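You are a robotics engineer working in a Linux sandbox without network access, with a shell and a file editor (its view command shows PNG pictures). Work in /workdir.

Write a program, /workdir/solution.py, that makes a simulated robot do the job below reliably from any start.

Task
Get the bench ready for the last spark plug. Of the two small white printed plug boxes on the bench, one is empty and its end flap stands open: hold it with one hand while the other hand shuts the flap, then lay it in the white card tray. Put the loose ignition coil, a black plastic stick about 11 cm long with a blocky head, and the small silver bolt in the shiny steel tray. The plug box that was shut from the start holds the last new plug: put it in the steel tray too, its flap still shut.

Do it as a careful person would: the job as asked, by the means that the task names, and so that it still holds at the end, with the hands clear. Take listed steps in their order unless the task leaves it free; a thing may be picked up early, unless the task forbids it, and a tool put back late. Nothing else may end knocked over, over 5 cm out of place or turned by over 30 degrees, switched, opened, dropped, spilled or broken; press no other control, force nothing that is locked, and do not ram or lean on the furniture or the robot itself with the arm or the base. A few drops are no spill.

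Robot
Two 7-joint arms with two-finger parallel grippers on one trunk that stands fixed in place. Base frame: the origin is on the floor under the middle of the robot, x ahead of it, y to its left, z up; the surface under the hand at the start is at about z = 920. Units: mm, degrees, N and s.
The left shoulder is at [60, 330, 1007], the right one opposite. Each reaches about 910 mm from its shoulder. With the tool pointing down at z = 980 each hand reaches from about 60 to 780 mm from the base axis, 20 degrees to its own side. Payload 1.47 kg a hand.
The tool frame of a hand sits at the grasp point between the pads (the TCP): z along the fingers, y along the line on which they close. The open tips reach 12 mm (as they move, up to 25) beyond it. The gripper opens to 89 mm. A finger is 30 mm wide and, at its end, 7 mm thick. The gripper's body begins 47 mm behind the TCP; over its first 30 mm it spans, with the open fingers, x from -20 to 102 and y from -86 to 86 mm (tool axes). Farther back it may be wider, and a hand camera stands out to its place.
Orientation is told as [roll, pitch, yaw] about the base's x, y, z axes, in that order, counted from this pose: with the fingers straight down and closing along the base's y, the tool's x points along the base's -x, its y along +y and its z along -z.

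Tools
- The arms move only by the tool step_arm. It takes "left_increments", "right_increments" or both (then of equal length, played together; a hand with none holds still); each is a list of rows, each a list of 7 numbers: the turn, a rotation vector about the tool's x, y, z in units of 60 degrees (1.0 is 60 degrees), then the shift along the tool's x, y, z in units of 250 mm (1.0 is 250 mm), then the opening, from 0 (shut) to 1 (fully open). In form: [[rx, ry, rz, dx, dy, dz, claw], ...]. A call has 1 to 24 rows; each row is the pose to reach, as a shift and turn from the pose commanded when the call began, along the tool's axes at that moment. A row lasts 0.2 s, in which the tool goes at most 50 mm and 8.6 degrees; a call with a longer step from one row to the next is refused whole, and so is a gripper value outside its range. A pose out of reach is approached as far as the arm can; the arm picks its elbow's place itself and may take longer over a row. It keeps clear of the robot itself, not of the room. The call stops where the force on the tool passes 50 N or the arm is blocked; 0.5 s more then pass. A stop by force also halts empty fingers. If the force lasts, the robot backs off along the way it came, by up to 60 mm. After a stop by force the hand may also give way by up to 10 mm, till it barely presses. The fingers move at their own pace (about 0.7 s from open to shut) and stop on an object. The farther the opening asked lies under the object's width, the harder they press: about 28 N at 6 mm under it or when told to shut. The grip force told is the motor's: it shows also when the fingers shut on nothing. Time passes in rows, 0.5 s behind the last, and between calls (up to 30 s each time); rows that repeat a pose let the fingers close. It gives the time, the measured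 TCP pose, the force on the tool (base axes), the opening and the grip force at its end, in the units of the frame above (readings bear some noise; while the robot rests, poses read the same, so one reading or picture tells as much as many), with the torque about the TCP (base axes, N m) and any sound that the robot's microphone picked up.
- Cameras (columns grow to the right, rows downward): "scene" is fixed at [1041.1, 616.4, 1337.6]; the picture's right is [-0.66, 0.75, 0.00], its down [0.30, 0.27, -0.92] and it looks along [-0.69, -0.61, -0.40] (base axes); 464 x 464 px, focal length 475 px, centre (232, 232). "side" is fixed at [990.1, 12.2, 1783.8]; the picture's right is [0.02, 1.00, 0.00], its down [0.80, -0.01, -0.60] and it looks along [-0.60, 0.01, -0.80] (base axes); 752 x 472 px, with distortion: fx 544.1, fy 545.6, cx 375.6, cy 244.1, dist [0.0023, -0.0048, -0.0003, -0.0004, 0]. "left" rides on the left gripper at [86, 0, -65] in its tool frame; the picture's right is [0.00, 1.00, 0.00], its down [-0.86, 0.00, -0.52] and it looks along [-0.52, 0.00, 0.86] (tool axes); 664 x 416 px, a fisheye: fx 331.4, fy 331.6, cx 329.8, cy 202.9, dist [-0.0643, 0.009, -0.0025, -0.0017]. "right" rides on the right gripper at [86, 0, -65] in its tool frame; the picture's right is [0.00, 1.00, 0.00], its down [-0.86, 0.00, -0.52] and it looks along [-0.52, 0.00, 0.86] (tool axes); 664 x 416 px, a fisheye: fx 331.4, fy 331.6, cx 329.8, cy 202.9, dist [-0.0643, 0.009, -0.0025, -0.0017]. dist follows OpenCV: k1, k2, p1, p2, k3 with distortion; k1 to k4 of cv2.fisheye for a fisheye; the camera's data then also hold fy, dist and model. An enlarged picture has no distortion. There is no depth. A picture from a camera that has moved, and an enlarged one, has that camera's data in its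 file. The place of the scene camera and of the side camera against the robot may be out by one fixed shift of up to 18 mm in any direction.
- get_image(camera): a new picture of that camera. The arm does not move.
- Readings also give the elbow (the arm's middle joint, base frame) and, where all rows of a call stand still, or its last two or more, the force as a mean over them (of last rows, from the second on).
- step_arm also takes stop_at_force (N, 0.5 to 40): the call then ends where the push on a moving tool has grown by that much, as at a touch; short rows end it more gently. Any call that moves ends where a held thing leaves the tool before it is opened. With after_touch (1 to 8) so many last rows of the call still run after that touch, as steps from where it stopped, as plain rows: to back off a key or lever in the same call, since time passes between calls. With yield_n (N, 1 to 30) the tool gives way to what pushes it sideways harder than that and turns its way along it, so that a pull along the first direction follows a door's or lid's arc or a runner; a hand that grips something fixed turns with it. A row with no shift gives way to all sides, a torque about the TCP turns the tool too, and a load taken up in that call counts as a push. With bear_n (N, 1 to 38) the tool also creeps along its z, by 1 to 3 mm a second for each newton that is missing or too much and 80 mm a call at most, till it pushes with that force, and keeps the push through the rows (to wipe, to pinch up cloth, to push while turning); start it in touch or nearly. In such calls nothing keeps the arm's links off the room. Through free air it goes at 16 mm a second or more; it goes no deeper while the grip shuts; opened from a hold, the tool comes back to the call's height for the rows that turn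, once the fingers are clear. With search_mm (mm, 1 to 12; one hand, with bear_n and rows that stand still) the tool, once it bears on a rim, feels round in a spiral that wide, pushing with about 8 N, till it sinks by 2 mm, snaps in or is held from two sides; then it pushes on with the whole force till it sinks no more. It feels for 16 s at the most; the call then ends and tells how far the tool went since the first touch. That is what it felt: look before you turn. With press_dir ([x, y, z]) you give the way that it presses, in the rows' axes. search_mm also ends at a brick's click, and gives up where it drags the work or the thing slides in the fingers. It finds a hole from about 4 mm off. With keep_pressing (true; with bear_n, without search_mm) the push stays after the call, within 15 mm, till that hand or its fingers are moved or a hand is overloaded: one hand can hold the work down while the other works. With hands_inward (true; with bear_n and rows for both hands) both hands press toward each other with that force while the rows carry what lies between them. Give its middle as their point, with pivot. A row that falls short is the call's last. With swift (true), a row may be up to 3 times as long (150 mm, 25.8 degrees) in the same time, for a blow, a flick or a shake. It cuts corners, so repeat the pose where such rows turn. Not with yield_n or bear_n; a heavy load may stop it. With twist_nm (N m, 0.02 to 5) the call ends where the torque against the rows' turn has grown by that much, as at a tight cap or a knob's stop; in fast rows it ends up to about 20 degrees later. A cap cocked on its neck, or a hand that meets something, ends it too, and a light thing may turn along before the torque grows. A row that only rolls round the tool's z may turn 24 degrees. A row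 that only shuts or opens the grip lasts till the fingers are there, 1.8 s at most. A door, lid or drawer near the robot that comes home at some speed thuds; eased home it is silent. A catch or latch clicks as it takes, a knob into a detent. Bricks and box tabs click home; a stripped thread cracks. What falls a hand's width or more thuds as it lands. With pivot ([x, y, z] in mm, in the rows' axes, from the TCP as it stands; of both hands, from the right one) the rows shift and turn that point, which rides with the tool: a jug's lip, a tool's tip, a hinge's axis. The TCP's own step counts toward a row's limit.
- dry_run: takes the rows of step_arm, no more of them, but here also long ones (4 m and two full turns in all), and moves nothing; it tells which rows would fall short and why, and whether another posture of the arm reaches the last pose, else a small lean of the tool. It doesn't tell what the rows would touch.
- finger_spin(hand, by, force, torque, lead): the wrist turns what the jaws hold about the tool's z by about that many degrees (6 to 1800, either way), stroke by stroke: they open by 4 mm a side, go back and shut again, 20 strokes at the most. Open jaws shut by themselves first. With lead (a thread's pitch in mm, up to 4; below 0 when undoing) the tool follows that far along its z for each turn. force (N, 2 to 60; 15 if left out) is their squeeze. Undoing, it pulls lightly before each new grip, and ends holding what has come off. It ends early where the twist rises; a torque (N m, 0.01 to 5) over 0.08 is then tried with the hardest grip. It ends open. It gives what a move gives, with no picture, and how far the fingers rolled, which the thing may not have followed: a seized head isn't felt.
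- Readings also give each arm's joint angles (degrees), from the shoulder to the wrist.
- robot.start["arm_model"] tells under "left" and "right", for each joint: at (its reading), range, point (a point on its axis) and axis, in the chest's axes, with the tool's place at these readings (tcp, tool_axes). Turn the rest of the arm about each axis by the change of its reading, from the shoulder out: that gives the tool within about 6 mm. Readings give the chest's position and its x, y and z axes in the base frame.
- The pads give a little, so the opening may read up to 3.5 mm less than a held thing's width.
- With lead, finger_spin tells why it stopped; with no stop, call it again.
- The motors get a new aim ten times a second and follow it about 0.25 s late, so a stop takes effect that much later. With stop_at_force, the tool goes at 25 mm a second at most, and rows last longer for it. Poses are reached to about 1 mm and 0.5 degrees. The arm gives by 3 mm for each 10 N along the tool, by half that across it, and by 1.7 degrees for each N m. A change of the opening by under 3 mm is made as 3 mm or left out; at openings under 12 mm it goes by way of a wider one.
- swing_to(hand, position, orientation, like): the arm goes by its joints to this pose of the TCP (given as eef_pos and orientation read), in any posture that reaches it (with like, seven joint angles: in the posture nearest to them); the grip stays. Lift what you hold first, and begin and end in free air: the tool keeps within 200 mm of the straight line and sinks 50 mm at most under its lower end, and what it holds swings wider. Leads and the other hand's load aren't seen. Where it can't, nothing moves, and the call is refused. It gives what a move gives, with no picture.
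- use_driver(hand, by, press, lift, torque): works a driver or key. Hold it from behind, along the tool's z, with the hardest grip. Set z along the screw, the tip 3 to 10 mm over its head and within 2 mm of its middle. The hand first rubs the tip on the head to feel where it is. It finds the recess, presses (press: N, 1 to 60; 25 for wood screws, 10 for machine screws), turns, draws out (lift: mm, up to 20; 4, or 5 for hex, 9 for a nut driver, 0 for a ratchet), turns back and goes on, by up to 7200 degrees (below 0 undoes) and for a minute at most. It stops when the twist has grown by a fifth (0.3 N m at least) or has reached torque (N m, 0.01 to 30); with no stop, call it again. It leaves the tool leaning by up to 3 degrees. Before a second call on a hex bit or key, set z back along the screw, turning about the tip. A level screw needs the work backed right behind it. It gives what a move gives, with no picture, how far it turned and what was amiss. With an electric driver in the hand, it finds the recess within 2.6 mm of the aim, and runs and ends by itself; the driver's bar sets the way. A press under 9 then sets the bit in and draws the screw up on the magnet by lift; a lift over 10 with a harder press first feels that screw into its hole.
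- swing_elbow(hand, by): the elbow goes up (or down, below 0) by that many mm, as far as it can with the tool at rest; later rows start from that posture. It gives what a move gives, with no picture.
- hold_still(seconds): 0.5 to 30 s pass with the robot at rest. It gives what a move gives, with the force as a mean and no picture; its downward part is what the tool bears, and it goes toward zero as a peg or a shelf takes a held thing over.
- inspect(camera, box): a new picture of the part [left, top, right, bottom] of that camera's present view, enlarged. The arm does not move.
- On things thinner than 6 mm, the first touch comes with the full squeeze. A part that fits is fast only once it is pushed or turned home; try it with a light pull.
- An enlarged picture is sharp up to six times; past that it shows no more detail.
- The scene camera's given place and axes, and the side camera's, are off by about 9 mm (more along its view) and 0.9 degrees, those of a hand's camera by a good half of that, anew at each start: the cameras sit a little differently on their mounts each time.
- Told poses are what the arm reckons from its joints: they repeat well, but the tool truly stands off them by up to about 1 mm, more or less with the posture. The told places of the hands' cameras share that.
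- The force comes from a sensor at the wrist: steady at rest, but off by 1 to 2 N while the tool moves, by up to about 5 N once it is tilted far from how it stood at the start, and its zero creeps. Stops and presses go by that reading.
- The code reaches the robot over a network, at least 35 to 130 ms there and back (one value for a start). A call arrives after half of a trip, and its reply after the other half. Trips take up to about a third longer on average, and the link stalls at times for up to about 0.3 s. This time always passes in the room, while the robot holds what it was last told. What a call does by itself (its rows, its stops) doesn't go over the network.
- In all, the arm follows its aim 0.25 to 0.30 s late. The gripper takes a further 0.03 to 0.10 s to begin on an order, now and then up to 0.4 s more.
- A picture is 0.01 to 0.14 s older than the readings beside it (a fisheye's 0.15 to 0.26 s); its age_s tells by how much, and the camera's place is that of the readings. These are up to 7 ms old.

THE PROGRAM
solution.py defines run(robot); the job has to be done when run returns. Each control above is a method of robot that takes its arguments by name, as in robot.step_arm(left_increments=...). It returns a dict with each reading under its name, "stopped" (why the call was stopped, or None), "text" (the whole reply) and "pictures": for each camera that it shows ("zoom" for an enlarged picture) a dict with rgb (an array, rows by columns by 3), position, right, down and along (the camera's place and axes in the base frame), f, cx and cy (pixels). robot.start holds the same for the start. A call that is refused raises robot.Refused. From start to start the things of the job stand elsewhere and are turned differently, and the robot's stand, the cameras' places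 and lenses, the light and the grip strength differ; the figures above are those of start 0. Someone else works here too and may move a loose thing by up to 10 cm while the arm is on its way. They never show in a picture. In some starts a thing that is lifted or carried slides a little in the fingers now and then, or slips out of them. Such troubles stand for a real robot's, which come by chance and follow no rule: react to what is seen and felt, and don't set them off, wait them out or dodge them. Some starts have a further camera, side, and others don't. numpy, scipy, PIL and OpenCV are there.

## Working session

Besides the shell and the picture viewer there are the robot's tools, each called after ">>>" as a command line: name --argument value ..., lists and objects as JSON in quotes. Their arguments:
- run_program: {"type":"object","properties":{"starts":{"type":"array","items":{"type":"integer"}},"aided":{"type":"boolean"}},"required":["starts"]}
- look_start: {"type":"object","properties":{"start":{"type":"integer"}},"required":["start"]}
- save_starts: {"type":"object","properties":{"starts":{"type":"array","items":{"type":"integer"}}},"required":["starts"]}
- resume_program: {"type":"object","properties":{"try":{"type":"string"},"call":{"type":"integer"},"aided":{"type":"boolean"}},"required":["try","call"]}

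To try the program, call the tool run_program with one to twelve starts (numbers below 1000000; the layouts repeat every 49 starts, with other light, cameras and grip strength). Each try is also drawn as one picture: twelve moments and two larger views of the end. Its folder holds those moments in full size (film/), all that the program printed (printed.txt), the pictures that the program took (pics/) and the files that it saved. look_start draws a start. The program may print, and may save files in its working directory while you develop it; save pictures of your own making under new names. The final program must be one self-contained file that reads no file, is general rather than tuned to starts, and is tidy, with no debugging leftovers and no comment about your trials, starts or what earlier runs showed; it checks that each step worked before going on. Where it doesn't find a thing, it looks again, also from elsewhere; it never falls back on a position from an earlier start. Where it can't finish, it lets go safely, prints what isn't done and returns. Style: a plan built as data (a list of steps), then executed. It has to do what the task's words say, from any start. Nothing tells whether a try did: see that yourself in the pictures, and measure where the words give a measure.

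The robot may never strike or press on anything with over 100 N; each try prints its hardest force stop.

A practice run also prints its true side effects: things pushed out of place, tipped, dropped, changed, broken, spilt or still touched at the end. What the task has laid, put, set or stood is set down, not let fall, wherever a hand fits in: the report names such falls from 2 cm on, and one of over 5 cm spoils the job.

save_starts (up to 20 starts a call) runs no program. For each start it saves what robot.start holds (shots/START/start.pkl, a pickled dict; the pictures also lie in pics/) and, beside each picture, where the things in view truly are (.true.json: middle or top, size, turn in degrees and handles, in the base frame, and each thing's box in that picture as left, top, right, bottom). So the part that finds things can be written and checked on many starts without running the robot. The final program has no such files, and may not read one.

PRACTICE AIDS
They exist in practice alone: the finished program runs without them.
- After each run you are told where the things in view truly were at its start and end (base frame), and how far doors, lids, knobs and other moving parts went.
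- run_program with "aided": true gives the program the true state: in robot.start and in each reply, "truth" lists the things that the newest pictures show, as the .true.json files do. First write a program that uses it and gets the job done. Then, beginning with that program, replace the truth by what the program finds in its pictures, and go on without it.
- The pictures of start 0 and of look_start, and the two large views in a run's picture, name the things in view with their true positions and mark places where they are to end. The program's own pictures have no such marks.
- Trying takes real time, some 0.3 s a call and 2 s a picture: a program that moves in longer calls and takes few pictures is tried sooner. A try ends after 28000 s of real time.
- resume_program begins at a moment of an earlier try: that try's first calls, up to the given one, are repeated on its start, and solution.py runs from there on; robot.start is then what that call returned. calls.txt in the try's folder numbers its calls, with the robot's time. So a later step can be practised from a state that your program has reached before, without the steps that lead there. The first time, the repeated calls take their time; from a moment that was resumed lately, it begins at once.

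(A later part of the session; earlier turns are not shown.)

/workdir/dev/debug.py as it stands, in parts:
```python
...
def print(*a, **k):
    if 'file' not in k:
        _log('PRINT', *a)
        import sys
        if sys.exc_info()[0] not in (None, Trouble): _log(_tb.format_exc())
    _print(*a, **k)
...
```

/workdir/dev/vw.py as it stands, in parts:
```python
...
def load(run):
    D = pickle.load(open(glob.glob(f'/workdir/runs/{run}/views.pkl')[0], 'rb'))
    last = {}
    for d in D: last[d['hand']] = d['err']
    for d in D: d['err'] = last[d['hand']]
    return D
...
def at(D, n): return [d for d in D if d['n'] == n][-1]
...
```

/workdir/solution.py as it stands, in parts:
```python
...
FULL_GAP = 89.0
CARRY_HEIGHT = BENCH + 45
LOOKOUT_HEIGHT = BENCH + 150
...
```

View /workdir/runs/019_start126/film.png

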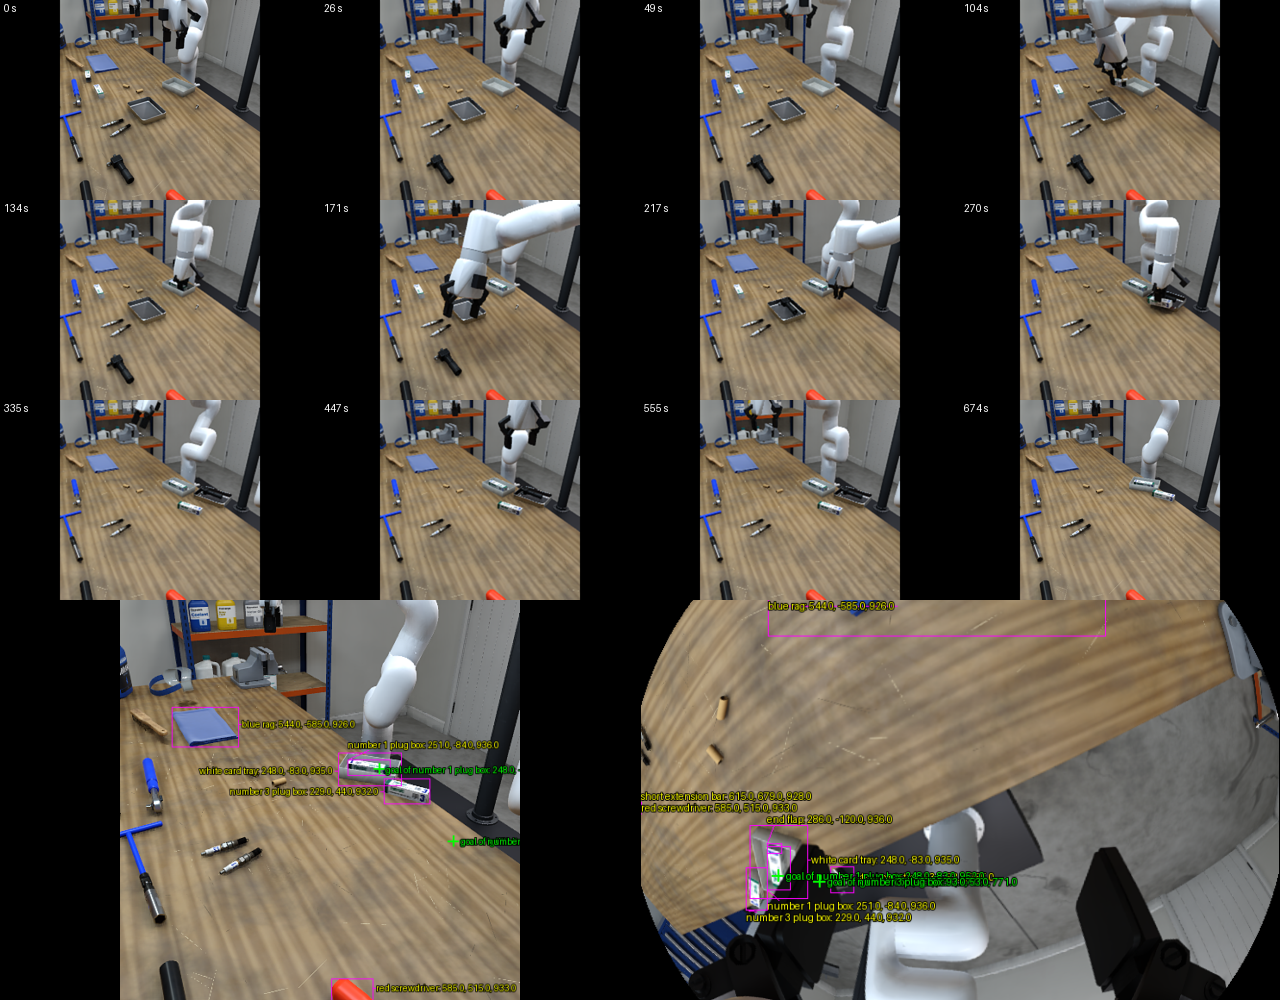

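```bash
cd /workdir; dev/L 019_start126 128 160 a | cut -c1-220; python3 dev/vw.py 2 019_start126:130,138,141,150
```

```text
[128 242.6]    step_ r 3 [649.9, -201.7, 989.4] q [13, 26, 0, 78, 0, 76, 103] gap 40.8 0.0 F [-0.3, 0.1, 0.6]  
[130 243.7] spot full box M0.99* e0.86 m0.95 in0.83 ar0.06 seen1.00 (649.4,-201.3,932.5 h-90) true [650, -200, 932] y-90.0 t0 [[0.99, 0.12, 0.11]]  0.6s
[131 247.2]    step_ r 11 [649.2, -201.1, 945.2] q [12, 27, 0, 84, 0, 69, 102] gap 40.5 0.0 F [-0.4, 0, 0.3]  
[132 248.5]    step_ r 3 [649.2, -201, 947.1] q [13, 27, 0, 84, 0, 68, 102] gap 26.4 0.1 F [-0.2, 0.2, 0.1]  
[133 249.7]    step_ r 1 [649.2, -201, 947] q [13, 27, 0, 84, 0, 68, 102] gap 24.3 16.5 F [-0.3, 0.1, 0]  
[134 251.1]    step_ r 4 [649.5, -201.5, 992] q [13, 26, 0, 78, 0, 76, 102] gap 24.3 16.3 F [-0.2, 0.1, -0.6]  
[135 256]    step_ r 20 [564.8, -9.9, 991.6] q [15, 27, 23, 79, -11, 76, -8] gap 24.3 15.3 F [-0.2, -0.1, -0.5]  
[136 258]    step_ r 7 [534.3, 55.8, 992.8] q [17, 31, 31, 75, -16, 78, -47] gap 24.3 16.0 F [0.6, -0.1, -0.2]  
[138 259.1] spot steel tray M0.77* e0.83 m0.00 in1.00 ar0.28 seen0.51 (443.6,91.7,920.0 h114) true [442, 93, 932] y-67.0 t0 [[0.77]] ['coil', 'bolt'] 0.3s
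[138 259.1] PRINT Trying to put the full box in the steel tray: the steel tray is no longer where it was.
[138 259.1] ===== put the full box in the steel tray
[139 261.4]    step_ r 4 [456.2, 113.5, 992] q [21, 29, 37, 80, -17, 77, -56] gap 24.3 16.1 F [-0.2, -0.1, -0.4]  
[141 262.4] spot steel tray M0.77* e0.83 m0.00 in0.98 ar0.29 seen0.62 (387.5,99.8,920.0 h114) true [387, 100, 932] y-66.0 t0 [[0.77]] ['coil', 'bolt'] 0.3s
[141 262.4] PRINT Trying to put the full box in the steel tray: the steel tray is no longer where it was.
[141 262.4] ===== put the full box in the steel tray
[142 264.2]    step_ r 2 [401.1, 122.3, 991] q [22, 22, 39, 90, -14, 73, -52] gap 24.3 16.0 F [0.5, 0.6, -0.5]  
[144 265.3] spot steel tray M0.79* e0.86 m0.00 in0.96 ar0.30 seen0.52 (338.3,96.4,920.0 h115) true [338, 97, 932] y-66.0 t0 [[0.79]] ['coil', 'bolt'] 0.3s
[144 265.3] PRINT Trying to put the full box in the steel tray: the steel tray is no longer where it was.
[144 265.3] ===== put the full box in the steel tray
[145 267.2]    step_ r 2 [351, 117.9, 991.8] q [21, 15, 41, 98, -10, 71, -50] gap 24.3 16.1 F [0.6, 0.4, -0.5]  
[147 268.3] spot steel tray M0.79* e0.87 m0.00 in0.96 ar0.33 seen0.51 (291.5,89.6,920.0 h115) true [289, 90, 932] y-65.0 t0 [[0.79]] ['coil', 'bolt'] 0.3s
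[147 268.3] PRINT Trying to put the full box in the steel tray: the steel tray is no longer where it was.
[147 268.3] ===== put the full box in the steel tray
[148 270.1]    step_ r 2 [304.2, 112.2, 991.4] q [20, 8, 43, 106, -5, 68, -50] gap 24.3 16.3 F [0.4, 0.4, -0.6]  
[150 271.2] spot steel tray M0.68* e0.84 m0.00 in0.99 ar0.78 seen0.56 (244.2,79.9,920.0 h115) true [243, 82, 932] y-65.0 t0 [[0.68]] ['coil', 'bolt'] 0.2s
[150 271.2] PRINT Trying to put the full box in the steel tray: the steel tray is no longer where it was.
[150 271.2] ===== put the full box in the steel tray
[151 273]    step_ r 2 [256.5, 101.9, 992.1] q [21, 0, 45, 113, 0, 67, -50] gap 24.3 15.7 F [1.1, 0.9, -0.2]  
[153 274.1] spot steel tray NOT SEEN true [196, 70, 932] y-64.0 t0 [[]] ['coil', 'bolt'] 0.2s
[153 274.1] PRINT Trying to put the full box in the steel tray: the steel tray is not where it was.
[153 274.1] ===== put the full box in the steel tray
[153 274.1] ASIDE full box
[153 274.1] set_down full box tool (346.7,107.1,946.9 h120) thing (346.7,107.1,932.5 h120)
[154 277]    step_ r 4 [346.3, 108.2, 1017.1] q [19, 12, 42, 98, -8, 74, -57] gap 24.3 15.9 F [-0.3, 0, -0.2]  
[155 280.8]    step_ r 20 [346.5, 106.2, 969.8] q [19, 13, 41, 104, -9, 66, -57] gap 24.9 2.2 F [-0.3, 0.1, 0.2] STOP row 16 (right hand): the force on the tool changed by as mu 
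[156 282.2]    step_ r 4 [346.1, 107.5, 1016.3] q [19, 11, 41, 98, -8, 73, -58] gap 18.3 0.1 F [-0.5, -0.2, 0]  
[156 282.2] PRINT Trying to put the full box in the steel tray: the full box is not between the fingers.
[156 282.2] ===== put the full box in the steel tray
[157 283.4]    step_ r 3 [346.5, 107.4, 1070.2] q [20, 11, 42, 89, -7, 82, -58] gap 18.3 0.1 F [-0.1, 0.1, 0.1]  
[158 284.8]    step_ r 1 [346.4, 107.6, 1070.5] q [20, 11, 42, 89, -8, 82, -58] gap 88.8 0.1 F [-0.2, 0.1, 0.1]  
[160 285.9] spot full box M0.86* e0.78 m0.82 in0.90 ar0.18 seen1.00 (347.1,106.3,932.5 h120) true [346, 107, 932] y120.0 t0 [[0.86, 0.1, 0.05]]  0.3s
```

View /tmp/m.png

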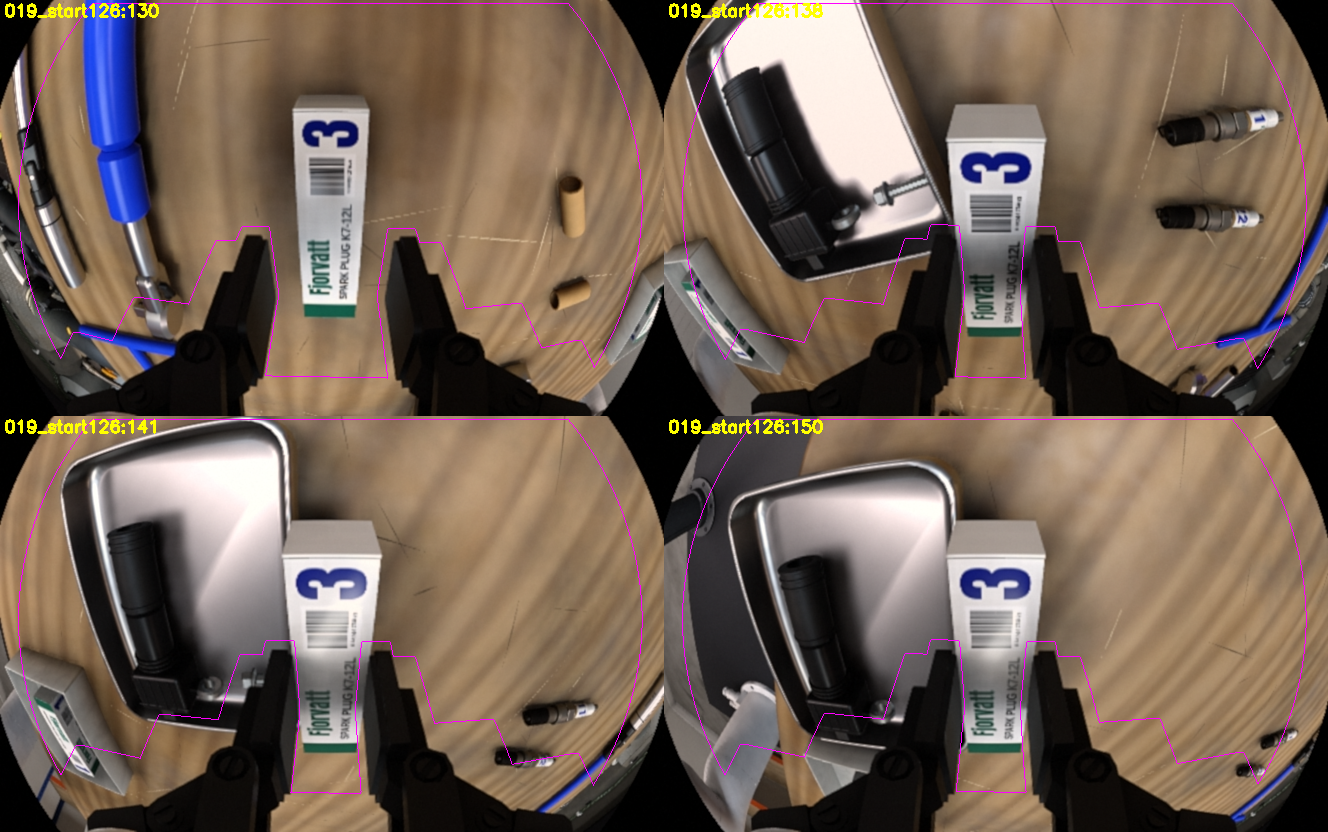

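```bash
cd /workdir; ls runs/019_start126 runs/018_start6; dev/L 019_start129 32 150 | grep -v "spot steel\|spot card" | cut -c1-200 | sed -n 10,60p; sed -i 's/^CARRY_HEIGHT = BENCH + 45/CARRY_HEIGHT = BENCH + 80/' solution.py; grep -n "^CARRY_HEIGHT" solution.py
```

```text
runs/018_start6:
calls.txt
film
film.png
log.txt
pics
printed.txt
solution.py
views.pkl

runs/019_start126:
calls.txt
film
film.png
log.txt
pics
printed.txt
solution.py
views.pkl
[ 32  49.2] identify bolt M0.61* e0.63 m0.00 in0.99 ar0.02 seen1.00 (356.1,152.7,924.5 h33) true [355, 153, 925] y-90.0 t81 [[0.61, 0.25, 0.24, -0.03, -0.47]] 3.0s
[ 32  49.2] ===== shut the flap of the empty box
[ 32  49.2] grasp empty box right along -28 flip 180 lean 0 roll 0 skew 0 open 41 crowd 0.0 onward 0.6 0.2s
[ 35  82.4] spot empty box M0.88* e0.70 m0.94 in0.91 ar0.03 seen1.00 (463.1,-252.9,932.5 h135) true [463, -252, 932] y135.0 t0 [[0.88, 0.42, 0.01]]  0.8s
[ 35  82.4] grasp empty box right along -8 flip 180 lean 0 roll 0 skew 0 open 41 crowd 0.0 onward 0.9 0.3s
[ 38  86.2] spot empty box M0.92* e0.77 m1.00 in0.84 ar0.05 seen1.00 (462.6,-252.7,932.5 h135) true [463, -252, 932] y135.0 t0 [[0.92, 0.43, 0.25]]  0.9s
[ 43  97.1] PRINT Trying to shut the flap of the empty box: the empty box is not between the fingers.
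[ 43  97.1] ===== shut the flap of the empty box
[ 47 100.7] spot empty box M0.82* e0.70 m0.99 in0.89 ar0.19 seen1.00 (443.7,-164.2,932.5 h109) true [444, -163, 932] y109.0 t0 [[0.82, 0.4, -0.02]]  0.5s
[ 47 100.7] grasp empty box right along -28 flip 180 lean 0 roll 0 skew 0 open 41 crowd 25.3 onward 0.6 1.8s
[ 50 105.5] spot empty box M0.84* e0.67 m0.81 in0.94 ar0.02 seen1.00 (443.9,-164.2,932.5 h109) true [444, -163, 932] y109.0 t0 [[0.84, 0.41, 0.01]]  0.6s
[ 50 105.5] grasp empty box right along -35 flip 180 lean 0 roll 0 skew 0 open 41 crowd 13.5 onward 0.6 0.8s
[ 53 110.1] spot empty box M0.93* e0.77 m0.92 in0.90 ar0.05 seen0.89 (443.7,-163.7,932.5 h109) true [444, -163, 932] y109.0 t0 [[0.93, 0.53, 0.28]]  0.6s
[ 57 117.6] PRINT Trying to shut the flap of the empty box: the empty box is not between the fingers.
[ 57 117.6] ===== shut the flap of the empty box
[ 61 121.2] spot empty box M0.84* e0.66 m0.84 in0.94 ar0.02 seen1.00 (444.3,-165.9,932.5 h108) true [445, -165, 932] y108.0 t0 [[0.84, 0.39, 0.03]]  0.6s
[ 61 121.2] grasp empty box right along -28 flip 180 lean 0 roll 0 skew 0 open 41 crowd 0.0 onward 0.6 0.2s
[ 63 123.4] spot empty box M0.85* e0.67 m0.84 in0.94 ar0.02 seen1.00 (444.3,-165.9,932.5 h108) true [445, -165, 932] y108.0 t0 [[0.84, 0.39, 0.04]]  0.5s
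[ 63 123.4] grasp empty box right along -28 flip 180 lean 0 roll 0 skew 0 open 41 crowd 0.0 onward 0.6 0.1s
[ 66 126.8] spot empty box M0.89* e0.76 m0.92 in0.88 ar0.08 seen1.00 (444.3,-165.9,932.5 h108) true [445, -165, 932] y108.0 t0 [[0.89, 0.47, 0.46]]  0.6s
[ 75 141.6] held empty box nominal 0.81 (429.4,25,989.4 h90 pitch15 roll-0) fit 0.88 M0.74* e0.79 m0.34 in0.75 ar0.04 seen0.42 (429.4,23.2,988.9 h90 pitch14 roll-0) TAKEN true [429, 26, 990] y90.0 t15
[ 82 157.8] mouth 0.00 [(0.1, [429, 71, 1015]), (-0, [430, 68, 1013])]
[ 82 157.8] ===== lay the empty box in the card tray
[ 86 165.3] set_down empty box tool (321.4,68.5,949.9 h65 pitch-1 roll0) thing (310.5,44.6,936.0 h-115)
[ 93 176.2] spot empty box M0.59* e0.49 m0.73 in0.85 ar0.03 seen1.00 (309.5,43.6,936.0 h-115) true [309, 42, 936] y-114.0 t0 [[-0.3, -0.31, -0.41]]  0.5s
[ 93 176.2] ===== put the coil in the steel tray
[ 93 176.2] grasp coil left along 3 flip 0 lean 0 roll -8 skew 0 open 37 crowd 0.0 onward 0.4 0.2s
[ 98 186.3] spot coil M0.81* e0.70 m0.65 in0.90 ar0.01 seen1.00 (749.1,335.6,932.0 h99) true [757, 339, 932] y-82.0 t89 [[0.81, -0.25]]  0.5s
[ 98 186.3] grasp coil left along 3 flip 0 lean 0 roll -8 skew 0 open 37 crowd 0.0 onward 0.4 0.2s
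[101 189.6] spot coil M0.84* e0.78 m0.70 in0.97 ar0.17 seen0.40 (793.3,323.4,932.0 h106) true [804, 327, 932] y-70.0 t89 [[0.84, 0.19, -0.05]]  0.7s
[101 189.6] PRINT Trying to put the coil in the steel tray: the coil is no longer where it was.
[101 189.6] ===== put the coil in the steel tray
[102 192.3] grasp coil left along 16 flip 0 lean -10 roll -8 skew 0 open 30 crowd 41.0 onward 0.3 1.3s
[106 198.1] spot coil M0.76* e0.66 m0.71 in0.95 ar0.09 seen1.00 (797.2,320.5,932.0 h111) true [804, 327, 932] y-70.0 t89 [[0.76, 0.05, -0.16]]  0.6s
[106 198.1] grasp coil left along 16 flip 0 lean -10 roll -8 skew 0 open 30 crowd 39.2 onward 0.3 1.3s
[106 198.1] DRAW coil left [ 14.1 -14.1   0. ] (797.2,320.5,932.0 h111)
[116 223] spot coil M0.69* e0.73 m0.71 in0.67 ar0.07 seen1.00 (809.6,311.6,932.0 h111) true [819, 314, 932] y-70.0 t89 [[0.69, -0.23]]  0.5s
[116 223] PRINT Trying to put the coil in the steel tray: the coil had first to be drawn clear of what lies by it.
[116 223] ===== put the coil in the steel tray
[116 223] grasp coil left along 3 flip 180 lean 20 roll -8 skew 0 open 37 crowd 0.0 onward 0.5 0.2s
[119 226.8] spot coil M0.61* e0.68 m0.72 in0.62 ar0.10 seen1.00 (810,310.4,932.0 h112) true [819, 314, 932] y-70.0 t89 [[0.61, 0.32, -0.1]]  0.6s
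[119 226.8] grasp coil left along 3 flip 180 lean 30 roll -8 skew 0 open 37 crowd 0.0 onward 0.7 0.2s
[122 230.6] spot coil M0.68* e0.72 m0.78 in0.64 ar0.09 seen1.00 (809.3,310.9,932.0 h111) true [819, 314, 932] y-70.0 t89 [[0.68, -0.25]]  0.5s
[129 243] set_down coil tool (549.9,33.5,957.0 h10 pitch30 roll0) thing (565.1,36,935.5 h-170)
[136 253.8] spot coil M0.43  e0.66 m-0.12 in0.61 ar0.01 seen1.00 (565.6,35.1,935.5 h-170) true [564, 46, 936] y9.0 t89 [[]]  0.2s
[136 253.8] ===== put the bolt in the steel tray
[136 253.8] grasp bolt left along -4 flip 180 lean 0 roll 0 skew 0 open 28 crowd 0.0 onward 1.5 0.2s
[139 260] spot bolt NOT SEEN true [355, 153, 925] y-90.0 t81 [[0.34]]  0.3s
[142 264.4] spot bolt M0.61* e0.63 m0.00 in1.00 ar0.02 seen1.00 (356.2,153,924.5 h30) true [355, 153, 925] y-90.0 t81 [[0.61, 0.04, -0.3]]  0.3s
[142 264.4] grasp bolt left along -4 flip 180 lean 0 roll 0 skew 0 open 28 crowd 0.0 onward 1.5 0.3s
[146 270.5] spot bolt M0.50* e0.60 m0.00 in0.89 ar0.04 seen1.00 (356.1,153.5,924.5 h32) true [355, 153, 925] y-90.0 t81 [[0.5, 0.18, 0.06]]  0.3s
779:CARRY_HEIGHT = BENCH + 80
```

>>> run_program --starts '[126,129]' --aided true

```text
start 126: the program ran to its end; ended at 359 s after 197 calls; force stops 0; side effects: none; picture: runs/020_start126/film.png
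truly, at the start (base frame, mm): number 1 plug box middle [662.0, -400.0, 932.0], turned 82.0 degrees; end flap middle [670.0, -340.0, 953.0], turned to 130.0 degrees (shut 0.0, open 170.0); white card tray middle [289.0, -77.0, 935.0], turned -73.0 degrees; coil bolt middle [305.0, 103.0, 925.0], turned -90.0 degrees; steel parts tray middle [513.0, 40.0, 932.0], turned -85.0 degrees; ignition coil middle [707.0, 289.0, 932.0], turned -82.0 degrees; number 3 plug box middle [650.0, -200.0, 932.0], turned -90.0 degrees; cardboard plug sleeve middle [473.0, -130.0, 927.0], turned -80.0 degrees; cardboard plug sleeve middle [514.0, -204.0, 927.0], turned -150.0 degrees; old number 1 spark plug middle [646.0, 116.0, 927.0], turned 113.0 degrees; old number 2 spark plug middle [660.0, 61.0, 927.0], turned 96.0 degrees; blue rag middle [544.0, -585.0, 926.0], its own corners [[473.0, -727.0, 923.0], [478.0, -726.0, 929.0], [479.0, -445.0, 929.0], [475.0, -446.0, 923.0]], 53% lying open; vice jaw middle [192.0, -1000.0, 990.0], slid to 0.0 (shut 0.0, open 80.0); vice screw bar middle [118.0, -1000.0, 966.0], turned to 0.0 degrees (shut 0.0, open 200.0)
truly, at the end (base frame, mm): number 1 plug box middle [291.0, -81.0, 936.0], turned -73.0 degrees; end flap middle [306.0, -129.0, 936.0], turned to 0.0 degrees (shut 0.0, open 170.0); white card tray middle [289.0, -77.0, 935.0], turned -73.0 degrees; coil bolt middle [552.0, -3.0, 929.0], turned -118.0 degrees; steel parts tray middle [513.0, 40.0, 932.0], turned -85.0 degrees; ignition coil middle [501.0, 22.0, 936.0], turned -85.0 degrees; number 3 plug box middle [533.0, 57.0, 936.0], turned 95.0 degrees; blue rag middle [544.0, -585.0, 926.0], its own corners [[473.0, -727.0, 923.0], [478.0, -726.0, 929.0], [479.0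, -445.0, 929.0], [475.0, -446.0, 923.0]], 53% lying open; red screwdriver middle [585.0, 515.0, 933.0], turned -31.0 degrees; short extension bar middle [615.0, 679.0, 928.0], turned -90.0 degrees
truly, parts that move: end flap turns from 0 (shut) to 170 (open) degrees: 130 at the start, -0 to 130 on the way, 0 at the end; vice jaw slides from 0 (shut) to 80 (open) mm: 0 at the start, 0 to 0 on the way, 0 at the end; vice screw bar turns from 0 (shut) to 200 (open) degrees: 0 at the start, 0 to 0 on the way, 0 at the end; end flap turns from 0 (shut) to 170 (open) degrees: 130 at the start, 130 to 130 on the way, 130 at the end; end flap turns from 0 (shut) to 170 (open) degrees: 0 at the start, 0 to 0 on the way, 0 at the end; blue ratchet square drive turns from 0 (shut) to 360 (open) degrees: 0 at the start, 0 to 0 on the way, 0 at the end; blue ratchet reverse lever turns from -25 (shut) to 25 (open) degrees: 25 at the start, 25 to 25 on the way, 25 at the end; end flap turns from 0 (shut) to 170 (open) degrees: 130 at the start, 130 to 130 on the way, 130 at the end
Trying to shut the flap of the empty box: the empty box is not between the fingers.
Trying to shut the flap of the empty box: the empty box is not between the fingers.
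Trying to shut the flap of the empty box: the empty box is not between the fingers.
Trying to put the coil in the steel tray: the coil is not between the fingers.
The bench is ready.

start 129: the program ran to its end; ended at 280 s after 143 calls; force stops 0; side effects: none; picture: runs/020_start129/film.png
truly, at the start (base frame, mm): number 1 plug box middle [463.0, -252.0, 932.0], turned 135.0 degrees; end flap middle [420.0, -209.0, 953.0], turned to 130.0 degrees (shut 0.0, open 170.0); white card tray middle [310.0, 45.0, 935.0], turned -115.0 degrees; coil bolt middle [355.0, 153.0, 925.0], turned -90.0 degrees; steel parts tray middle [550.0, 58.0, 932.0], turned 10.0 degrees; ignition coil middle [757.0, 339.0, 932.0], turned -82.0 degrees; number 3 plug box middle [700.0, -150.0, 932.0], turned -90.0 degrees; cardboard plug sleeve middle [523.0, -80.0, 927.0], turned -80.0 degrees; cardboard plug sleeve middle [564.0, -154.0, 927.0], turned -150.0 degrees; old number 1 spark plug middle [696.0, 166.0, 927.0], turned 113.0 degrees; old number 2 spark plug middle [710.0, 111.0, 927.0], turned 96.0 degrees
truly, at the end (base frame, mm): number 1 plug box middle [308.0, 40.0, 936.0], turned -115.0 degrees; end flap middle [286.0, -6.0, 936.0], turned to 0.0 degrees (shut 0.0, open 170.0); white card tray middle [310.0, 45.0, 935.0], turned -115.0 degrees; coil bolt middle [510.0, 19.0, 929.0], turned -22.0 degrees; steel parts tray middle [550.0, 58.0, 932.0], turned 10.0 degrees; ignition coil middle [539.0, 67.0, 936.0], turned -171.0 degrees; number 3 plug box middle [569.0, 39.0, 936.0], turned -170.0 degrees; blue rag middle [594.0, -535.0, 926.0], its own corners [[523.0, -677.0, 923.0], [528.0, -676.0, 929.0], [530.0, -395.0, 929.0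], [525.0, -396.0, 923.0]], 53% lying open; red screwdriver middle [635.0, 565.0, 933.0], turned -31.0 degrees
truly, parts that move: end flap turns from 0 (shut) to 170 (open) degrees: 130 at the start, 0 to 130 on the way, 0 at the end; blue ratchet square drive turns from 0 (shut) to 360 (open) degrees: 0 at the start, 0 to 0 on the way, 0 at the end; end flap turns from 0 (shut) to 170 (open) degrees: 130 at the start, 130 to 130 on the way, 130 at the end; end flap turns from 0 (shut) to 170 (open) degrees: 0 at the start, 0 to 0 on the way, 0 at the end; blue ratchet reverse lever turns from -25 (shut) to 25 (open) degrees: 25 at the start, 25 to 25 on the way, 25 at the end; end flap turns from 0 (shut) to 170 (open) degrees: 130 at the start, 130 to 130 on the way, 130 at the end; end flap turns from 0 (shut) to 170 (open) degrees: 130 at the start, 130 to 130 on the way, 130 at the end; end flap turns from 0 (shut) to 170 (open) degrees: 130 at the start, 130 to 130 on the way, 130 at the end
The bench is ready.
```

```bash
cd /workdir; dev/L 020_start126 33 140 a | grep -v "spot steel\|spot card" | sed 's/ q \[[^]]*\]//' | cut -c1-190
```

```text
[ 33  72.8]    swing r 0 [658.7, -421.8, 1069.7] gap 88.8 0.1 F [-0.3, -0.1, 0.8]  
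[ 35  73.9] spot empty box M0.85* e0.70 m0.74 in0.99 ar0.07 seen1.00 (661.5,-401,932.5 h82) true [662, -400, 932] y82.0 t0 [[0.85, 0.39, 0.02]]  0.4s
[ 35  73.9] grasp empty box right along -28 flip 180 lean 0 roll 0 skew 0 open 41 crowd 1.8 onward 1.3 0.1s
[ 36  76.2]    step_ r 2 [657.2, -428.7, 1024.1] gap 40.8 0.1 F [-0.2, 0, 0.1]  
[ 38  77.2] spot empty box M0.89* e0.74 m0.76 in0.98 ar0.06 seen1.00 (661.6,-401,932.5 h82) true [662, -400, 932] y82.0 t0 [[0.89, 0.18, 0.06]]  0.5s
[ 39  82.3]    step_ r 19 [657.6, -429.2, 946.3] gap 40.8 0.0 F [-0.2, 0, 0.3]  
[ 40  83.5]    step_ r 3 [657.9, -428.5, 946.1] gap 26.7 0.0 F [-0.3, 0.1, 0.1]  
[ 41  84.5]    step_ r 1 [657.7, -428.5, 947] gap 24.3 14.0 F [-0.2, 0, 0.1]  
[ 42  86]    step_ r 7 [657.5, -428.7, 995.2] gap 19.5 0.0 F [0, 0.1, -0.2] STOP row 5 (right hand): the held thing left the tool; the comma 
[ 42  86] PRINT Trying to shut the flap of the empty box: the empty box is not between the fingers.
[ 42  86] ===== shut the flap of the empty box
[ 43  87.4]    step_ r 4 [657.8, -428.7, 1069.2] gap 19.5 0.0 F [0, -0.1, -0.3]  
[ 44  88.8]    step_ r 1 [656.9, -428.3, 1070.1] gap 88.5 0.0 F [-0.1, 0.1, 0.1]  
[ 46  89.9] spot empty box M0.84* e0.68 m0.77 in0.99 ar0.08 seen1.00 (661.3,-401,932.5 h82) true [662, -400, 932] y82.0 t0 [[0.84, 0.15, 0.07]]  0.7s
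[ 46  89.9] grasp empty box right along -28 flip 180 lean 0 roll 0 skew 0 open 41 crowd 1.8 onward 1.3 0.1s
[ 48  92.2] spot empty box M0.84* e0.68 m0.76 in0.99 ar0.08 seen1.00 (661.3,-401,932.5 h82) true [662, -400, 932] y82.0 t0 [[0.84, 0.15, 0.07]]  0.7s
[ 48  92.2] grasp empty box right along -28 flip 180 lean 0 roll 0 skew 0 open 41 crowd 1.8 onward 1.3 0.1s
[ 49  94.9]    step_ r 2 [657.4, -428.6, 1023.7] gap 41.1 0.1 F [-0.2, -0.1, 0]  
[ 51  96] spot empty box M0.90* e0.74 m0.77 in0.97 ar0.07 seen1.00 (661.5,-401,932.5 h82) true [662, -400, 932] y82.0 t0 [[0.9, 0.19, 0.05]]  0.5s
[ 52 101.1]    step_ r 19 [658.3, -429.1, 945.6] gap 41.1 0.1 F [-0.2, 0.1, 0.2]  
[ 53 102.7]    step_ r 3 [657.1, -428.3, 947.2] gap 26.7 0.0 F [0, 0.2, 0.2]  
[ 54 103.7]    step_ r 1 [657.1, -428.3, 947.2] gap 24.3 13.4 F [-0.1, 0.2, 0.1]  
[ 55 105.9]    step_ r 7 [657, -428, 1026.5] gap 24.3 13.4 F [-0.2, 0, -0.2]  
[ 56 109]    step_ r 15 [553.6, -285, 1029.5] gap 19.5 0.0 F [-0.2, 0.3, 0.3] STOP row 7 (right hand): the held thing left the tool; the comma 
[ 56 109] PRINT Trying to shut the flap of the empty box: the empty box is not between the fingers.
[ 56 109] ===== shut the flap of the empty box
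[ 57 110.2]    step_ r 3 [553, -289.4, 1069.6] gap 19.5 0.0 F [0, 0.1, -0.3]  
[ 58 111.6]    step_ r 1 [553, -289.4, 1070.1] gap 88.5 0.0 F [-0.1, 0.1, 0.2]  
[ 60 112.7] spot empty box M0.80* e0.67 m0.68 in1.00 ar0.09 seen1.00 (587.7,-303.1,932.5 h84) true [588, -302, 932] y84.0 t0 [[0.8, 0.38, 0.01]]  0.7s
[ 60 112.7] grasp empty box right along -28 flip 180 lean 0 roll 0 skew 0 open 41 crowd 0.0 onward 1.3 0.1s
[ 61 114.9]    swing r 0 [585.2, -331.4, 1069.7] gap 88.5 0.0 F [0, 0, 0.2]  
[ 63 116] spot empty box M0.82* e0.69 m0.79 in0.99 ar0.14 seen1.00 (587.6,-302.9,932.5 h84) true [588, -302, 932] y84.0 t0 [[0.82, 0.14, 0.07]]  0.7s
[ 63 116] grasp empty box right along -35 flip 180 lean 0 roll 0 skew 0 open 41 crowd 0.7 onward 1.2 0.1s
[ 64 118.2]    step_ r 2 [583.1, -337.6, 1024.9] gap 41.1 0.1 F [-0.4, 0.1, 0.6]  
[ 66 119.3] spot empty box M0.86* e0.72 m0.75 in0.98 ar0.09 seen1.00 (587.6,-302.7,932.5 h84) true [588, -302, 932] y84.0 t0 [[0.86, 0.19, 0.1]]  0.6s
[ 67 124.5]    step_ r 19 [584, -337.6, 945.9] gap 41.1 0.1 F [0, 0.2, 0.1]  
[ 68 125.7]    step_ r 3 [583.7, -337.8, 947.2] gap 27.3 0.0 F [0, 0, 0.1]  
[ 69 126.7]    step_ r 1 [583.7, -337.8, 947.2] gap 24.3 13.7 F [-0.1, 0, 0.1]  
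[ 70 128.2]    step_ r 7 [583.1, -337.9, 1005.2] gap 20.4 0.1 F [-0.1, 0.1, 0.1] STOP row 6 (right hand): the held thing left the tool; the comma 
[ 70 128.2] PRINT Trying to shut the flap of the empty box: the empty box is not between the fingers.
[ 70 128.2] ===== shut the flap of the empty box
[ 71 129.4]    step_ r 3 [582.3, -338, 1068.9] gap 20.4 0.0 F [0, 0, -0.3]  
[ 72 130.8]    step_ r 1 [582.4, -338, 1069.4] gap 88.8 0.1 F [-0.2, 0.1, 0]  
[ 74 131.9] spot empty box M0.81* e0.68 m0.76 in0.99 ar0.15 seen1.00 (586.6,-303.5,932.5 h84) true [587, -303, 932] y84.0 t0 [[0.81, 0.14, 0.07]]  0.6s
[ 74 131.9] grasp empty box right along -35 flip 180 lean 0 roll 0 skew 0 open 41 crowd 5.2 onward 1.2 0.3s
[ 76 134.3] spot empty box M0.79* e0.68 m0.71 in0.98 ar0.15 seen1.00 (586.5,-303.7,932.5 h84) true [587, -303, 932] y84.0 t0 [[0.79, 0.37, 0.04]]  0.7s
[ 76 134.3] grasp empty box right along -35 flip 180 lean 0 roll 0 skew 0 open 41 crowd 5.2 onward 1.2 0.3s
[ 77 137.2]    step_ r 2 [583.3, -338, 1024.5] gap 41.7 0.1 F [-0.1, 0.1, 0.2]  
[ 79 138.3] spot empty box M0.87* e0.73 m0.78 in0.98 ar0.10 seen1.00 (586.4,-303.4,932.5 h84) true [587, -303, 932] y84.0 t0 [[0.87, 0.19, 0.11]]  0.6s
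[ 80 143.4]    step_ r 19 [582.5, -338.9, 944.9] gap 41.7 0.0 F [-0.2, 0.1, 0.2]  
[ 81 144.8]    step_ r 3 [582.4, -337.9, 946.7] gap 27.3 0.1 F [-0.1, 0.1, 0.1]  
[ 82 145.8]    step_ r 1 [582.5, -337.9, 947.9] gap 24.3 12.9 F [-0.2, 0.1, 0.1]  
[ 83 147.8]    step_ r 7 [582.4, -337.7, 1026.5] gap 24.3 12.8 F [-0.1, 0, -0.1]  
[ 84 151.5]    step_ r 10 [410.2, -91.4, 1029] gap 24.3 13.4 F [-0.3, 0.4, -0.2]  
[ 85 152.9]    step_ l 1 [330.3, 499.8, 1219.7] gap 0.0 23.0 F [-0.1, -0.5, -0.1]  
[ 86 155.1]    swing l 0 [449.1, 24.4, 1122.5] gap 0.0 22.8 F [0.3, -0.5, -0.4]  
[ 88 156.2] held empty box nominal 0.76 (410.6,-54.5,1024.2 h90 pitch15 roll0) fit 0.87 M0.74* e0.80 m0.27 in0.77 ar0.04 seen0.40 (410.6,-57,1025.1 h90 pitch14 roll0) TAKEN true [410, -55, 1
[ 89 158.9]    step_ l 9 [411, 15.8, 1111.1] gap 0.0 22.9 F [0.1, -0.3, -0.3]  
[ 90 162.7]    step_ l 16 [410.2, 19.8, 1054.8] gap 0.0 23.0 F [0.2, 0, 0.4]  click
[ 91 165]    step_ l 10 [411.4, 14.2, 1052.3] gap 0.0 22.1 F [-0.2, 0.8, 0] STOP row 9 (left hand): the force on the tool changed by as much 
[ 92 168.4]    step_ l 14 [448.9, 26.5, 1123.5] gap 0.0 23.4 F [0.2, -0.7, -0.1]  
[ 95 172]    swing l 0 [329.6, 500, 1220.2] gap 0.0 22.8 F [-0.1, -0.2, -0.4]  
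[ 95 172] mouth 0.00 [(0.1, [409, -9, 1050]), (-0, [410, -11, 1048])]
[ 95 172] ===== lay the empty box in the card tray
[ 96 176.7]    step_ r 20 [326.5, -62.8, 1026.7] gap 24.3 13.1 F [0.1, 0.1, 0.2]  
[ 97 179.5]    step_ r 11 [279.4, -45.7, 1024.3] gap 24.3 12.5 F [-0.2, 0, -0.1]  
[ 99 180.6] set_down empty box tool (281.4,-48,948.4 h107 pitch-1 roll-0) thing (290.9,-79.6,936.0 h-73)
[100 181.7]    step_ r 1 [281.3, -47.7, 1025.5] gap 24.3 13.2 F [-0.2, 0.1, 0]  
[101 186.3]    step_ r 20 [281.4, -48.3, 955.9] gap 24.3 12.3 F [-0.3, 0.1, 0]  
[102 188.4]    step_ r 13 [282.1, -47.4, 951] gap 24.3 13.0 F [-0.2, -0.1, 1.1] STOP row 8 (right hand): the force on the tool changed by as muc 
[103 189.8]    step_ r 3 [282.1, -47.4, 951] gap 30.9 0.1 F [-0.3, 0, 0.1]  
[104 192]    step_ r 8 [281.4, -48, 1025.8] gap 30.9 0.1 F [-0.2, 0.2, -0.1]  
[105 193.3]    step_ r 3 [281, -47.7, 1069.9] gap 30.9 0.0 F [0, 0.2, -0.1]  
[106 194.7]    step_ r 1 [280.9, -47.5, 1069.9] gap 88.8 0.1 F [-0.1, 0.2, -0.1]  
[108 195.7] spot empty box M0.50* e0.54 m0.16 in0.85 ar0.02 seen1.00 (291.3,-78.4,936.0 h-73) true [291, -81, 936] y-73.0 t0 [[-0.39, -0.4]]  0.5s
[108 195.7] ===== put the coil in the steel tray
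[108 195.7] grasp coil left along 3 flip 180 lean 0 roll 0 skew 0 open 37 crowd 0.0 onward 0.5 0.2s
[109 200.2]    swing r 0 [330.6, -499.9, 1220.1] gap 88.8 0.0 F [-0.3, 0.1, 0.1]  
[110 201.6]    step_ l 1 [330.1, 499.7, 1220] gap 88.8 0.0 F [0.2, -0.2, 0]  
[111 204.6]    swing l 0 [684.9, 292.1, 1070.3] gap 88.8 0.1 F [-0.3, 0, -0.1]  
[113 205.7] spot coil M0.88* e0.72 m0.78 in0.95 ar0.02 seen1.00 (697.7,288.7,932.0 h99) true [707, 289, 932] y-82.0 t89 [[0.88, -0.11]]  0.5s
[113 205.7] grasp coil left along 3 flip 180 lean 0 roll 0 skew 0 open 37 crowd 0.0 onward 0.5 0.2s
[114 209.1]    step_ l 2 [697.8, 290.5, 1024.6] gap 37.2 0.1 F [-0.4, -0.3, 0.2]  
[116 210.2] spot coil M0.87* e0.71 m0.74 in0.98 ar0.03 seen1.00 (696.9,291.6,932.0 h98) true [707, 289, 932] y-82.0 t89 [[0.87, -0.14]]  0.5s
[117 215.5]    step_ l 20 [696.5, 294.6, 945.9] gap 37.2 0.2 F [-0.2, 0, 0.2]  
[118 216.9]    step_ l 3 [696.5, 295.1, 946.6] gap 23.1 0.1 F [0.2, -0.4, -0.1]  
[119 217.9]    step_ l 1 [696.7, 295.1, 947.7] gap 14.1 0.0 F [-0.1, -0.3, 0.1]  
[119 217.9] PRINT Trying to put the coil in the steel tray: the coil is not between the fingers.
[119 217.9] ===== put the coil in the steel tray
[120 219.8]    step_ l 6 [684, 295.6, 1069.8] gap 14.1 0.0 F [-0.3, 0.6, 0.1]  
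[121 221.3]    step_ l 1 [684.1, 295.6, 1069.7] gap 88.8 0.0 F [0, 0.4, 0.2]  
[123 222.3] spot coil M0.90* e0.70 m0.87 in0.98 ar0.01 seen1.00 (680.5,364.2,932.0 h107) true [690, 364, 932] y-74.0 t89 [[0.9, 0.12, -0.08]]  0.6s
[123 222.3] grasp coil left along 3 flip 180 lean 0 roll 0 skew 0 open 37 crowd 0.0 onward 0.5 0.2s
[124 224.6]    swing l 0 [680.2, 366.4, 1071.2] gap 88.8 0.0 F [-0.4, 0.3, 0.1]  
[126 225.6] spot coil M0.88* e0.71 m0.81 in0.95 ar0.02 seen1.00 (680.7,362.3,932.0 h107) true [690, 364, 932] y-74.0 t89 [[0.88, 0.55, -0.03]]  0.7s
[126 225.6] grasp coil left along 3 flip 180 lean 0 roll 0 skew 0 open 37 crowd 0.0 onward 0.5 0.1s
[127 228.4]    step_ l 2 [678.8, 365.3, 1023.6] gap 37.2 0.0 F [-0.5, -0.1, 0.1]  
[129 229.5] spot coil M0.90* e0.72 m0.82 in0.97 ar0.02 seen1.00 (679.7,365,932.0 h106) true [690, 364, 932] y-74.0 t89 [[0.9, 0.15, -0.09]]  0.7s
[130 234.7]    step_ l 19 [679.6, 367.4, 946.2] gap 37.2 0.1 F [-0.2, -0.4, 0.2]  
[131 236.2]    step_ l 3 [678.8, 368.6, 947.4] gap 22.8 0.0 F [-0.3, -0.2, 0]  
[132 237.2]    step_ l 1 [678.8, 368.6, 947.4] gap 21.3 27.8 F [0.1, -0.1, 0]  
[133 239.3]    step_ l 7 [678.6, 368.4, 1025.9] gap 21.3 27.5 F [-0.1, -0.2, -2.2]  
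[134 242.7]    step_ l 13 [490.7, 28.6, 1028.3] gap 21.3 27.8 F [0, -0.1, -1.9]  
[136 243.7] set_down coil tool (490.5,28.2,950.5 h-85) thing (490.8,25.2,935.5 h95)
[137 248.7]    step_ l 20 [490.6, 28.4, 958.5] gap 21.3 28.2 F [0, -0.2, -1.6]  
[138 251.1]    step_ l 13 [490.8, 28.5, 951.4] gap 21.3 27.9 F [0.2, -0.1, -1.6] STOP row 9 (left hand): the force on the tool changed by as much 
[139 252.4]    step_ l 3 [490.8, 28.4, 951.5] gap 26.7 0.0 F [0, -0.3, 0.2]  
[140 254.7]    step_ l 8 [490.3, 28.3, 1027.8] gap 26.7 0.3 F [-0.1, 0.1, -0.1]  
```

```bash
cd /workdir; cat dev/held.py; ls runs | wc -l; python3 - <<'EOF'
import sys; sys.path.insert(0,'dev')
from vw import *
D=load('019_start126'); d=at(D,138); print(d['truth']['number 3 plug box']); print(d['truth']['ignition coil']); print(d['held'], d['tool'])
EOF
```

```text
import sys,os; sys.path.insert(0,'dev')
from vw import *
TN = {'empty box': 'number 1 plug box', 'full box': 'number 3 plug box', 'coil': 'ignition coil', 'bolt': 'coil bolt'}
for run in sorted(r for a in sys.argv[1:] for r in os.listdir('runs') if r.startswith(a)):
    D=load(run); out=[]
    for d in D:
        if d['load']:
            t=d['truth'].get(TN[d['load']]); p=d['tool']@d['held']
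            e=S.placed(S.inverse(p),t['centre'])
            out.append(f"{d['n']} {d['load'][:5]} {e.round(0).astype(int).tolist()} t{t['tilt']:.0f}")
    print(run[4:],' | '.join(out))
60
{'name': 'number 3 plug box', 'centre': [533.0, 57.0, 956.0], 'size': [100.0, 25.0, 25.0], 'yaw': 95.0, 'tilt': 8, 'foot_top_z': [936.0, 976.0]}
{'name': 'ignition coil', 'centre': [436.0, 75.0, 936.0], 'size': [25.0, 48.0, 105.0], 'yaw': -68.0, 'tilt': 89, 'foot_top_z': [922.0, 950.0]}
[[ 1.    0.    0.    0.  ]
 [ 0.   -1.    0.    0.  ]
 [ 0.    0.   -1.   14.39]
 [ 0.    0.    0.    1.  ]] [[ -0.08   1.     0.   534.3 ]
 [  1.     0.08   0.    55.7 ]
 [  0.     0.    -1.   992.5 ]
 [  0.     0.     0.     1.  ]]
```

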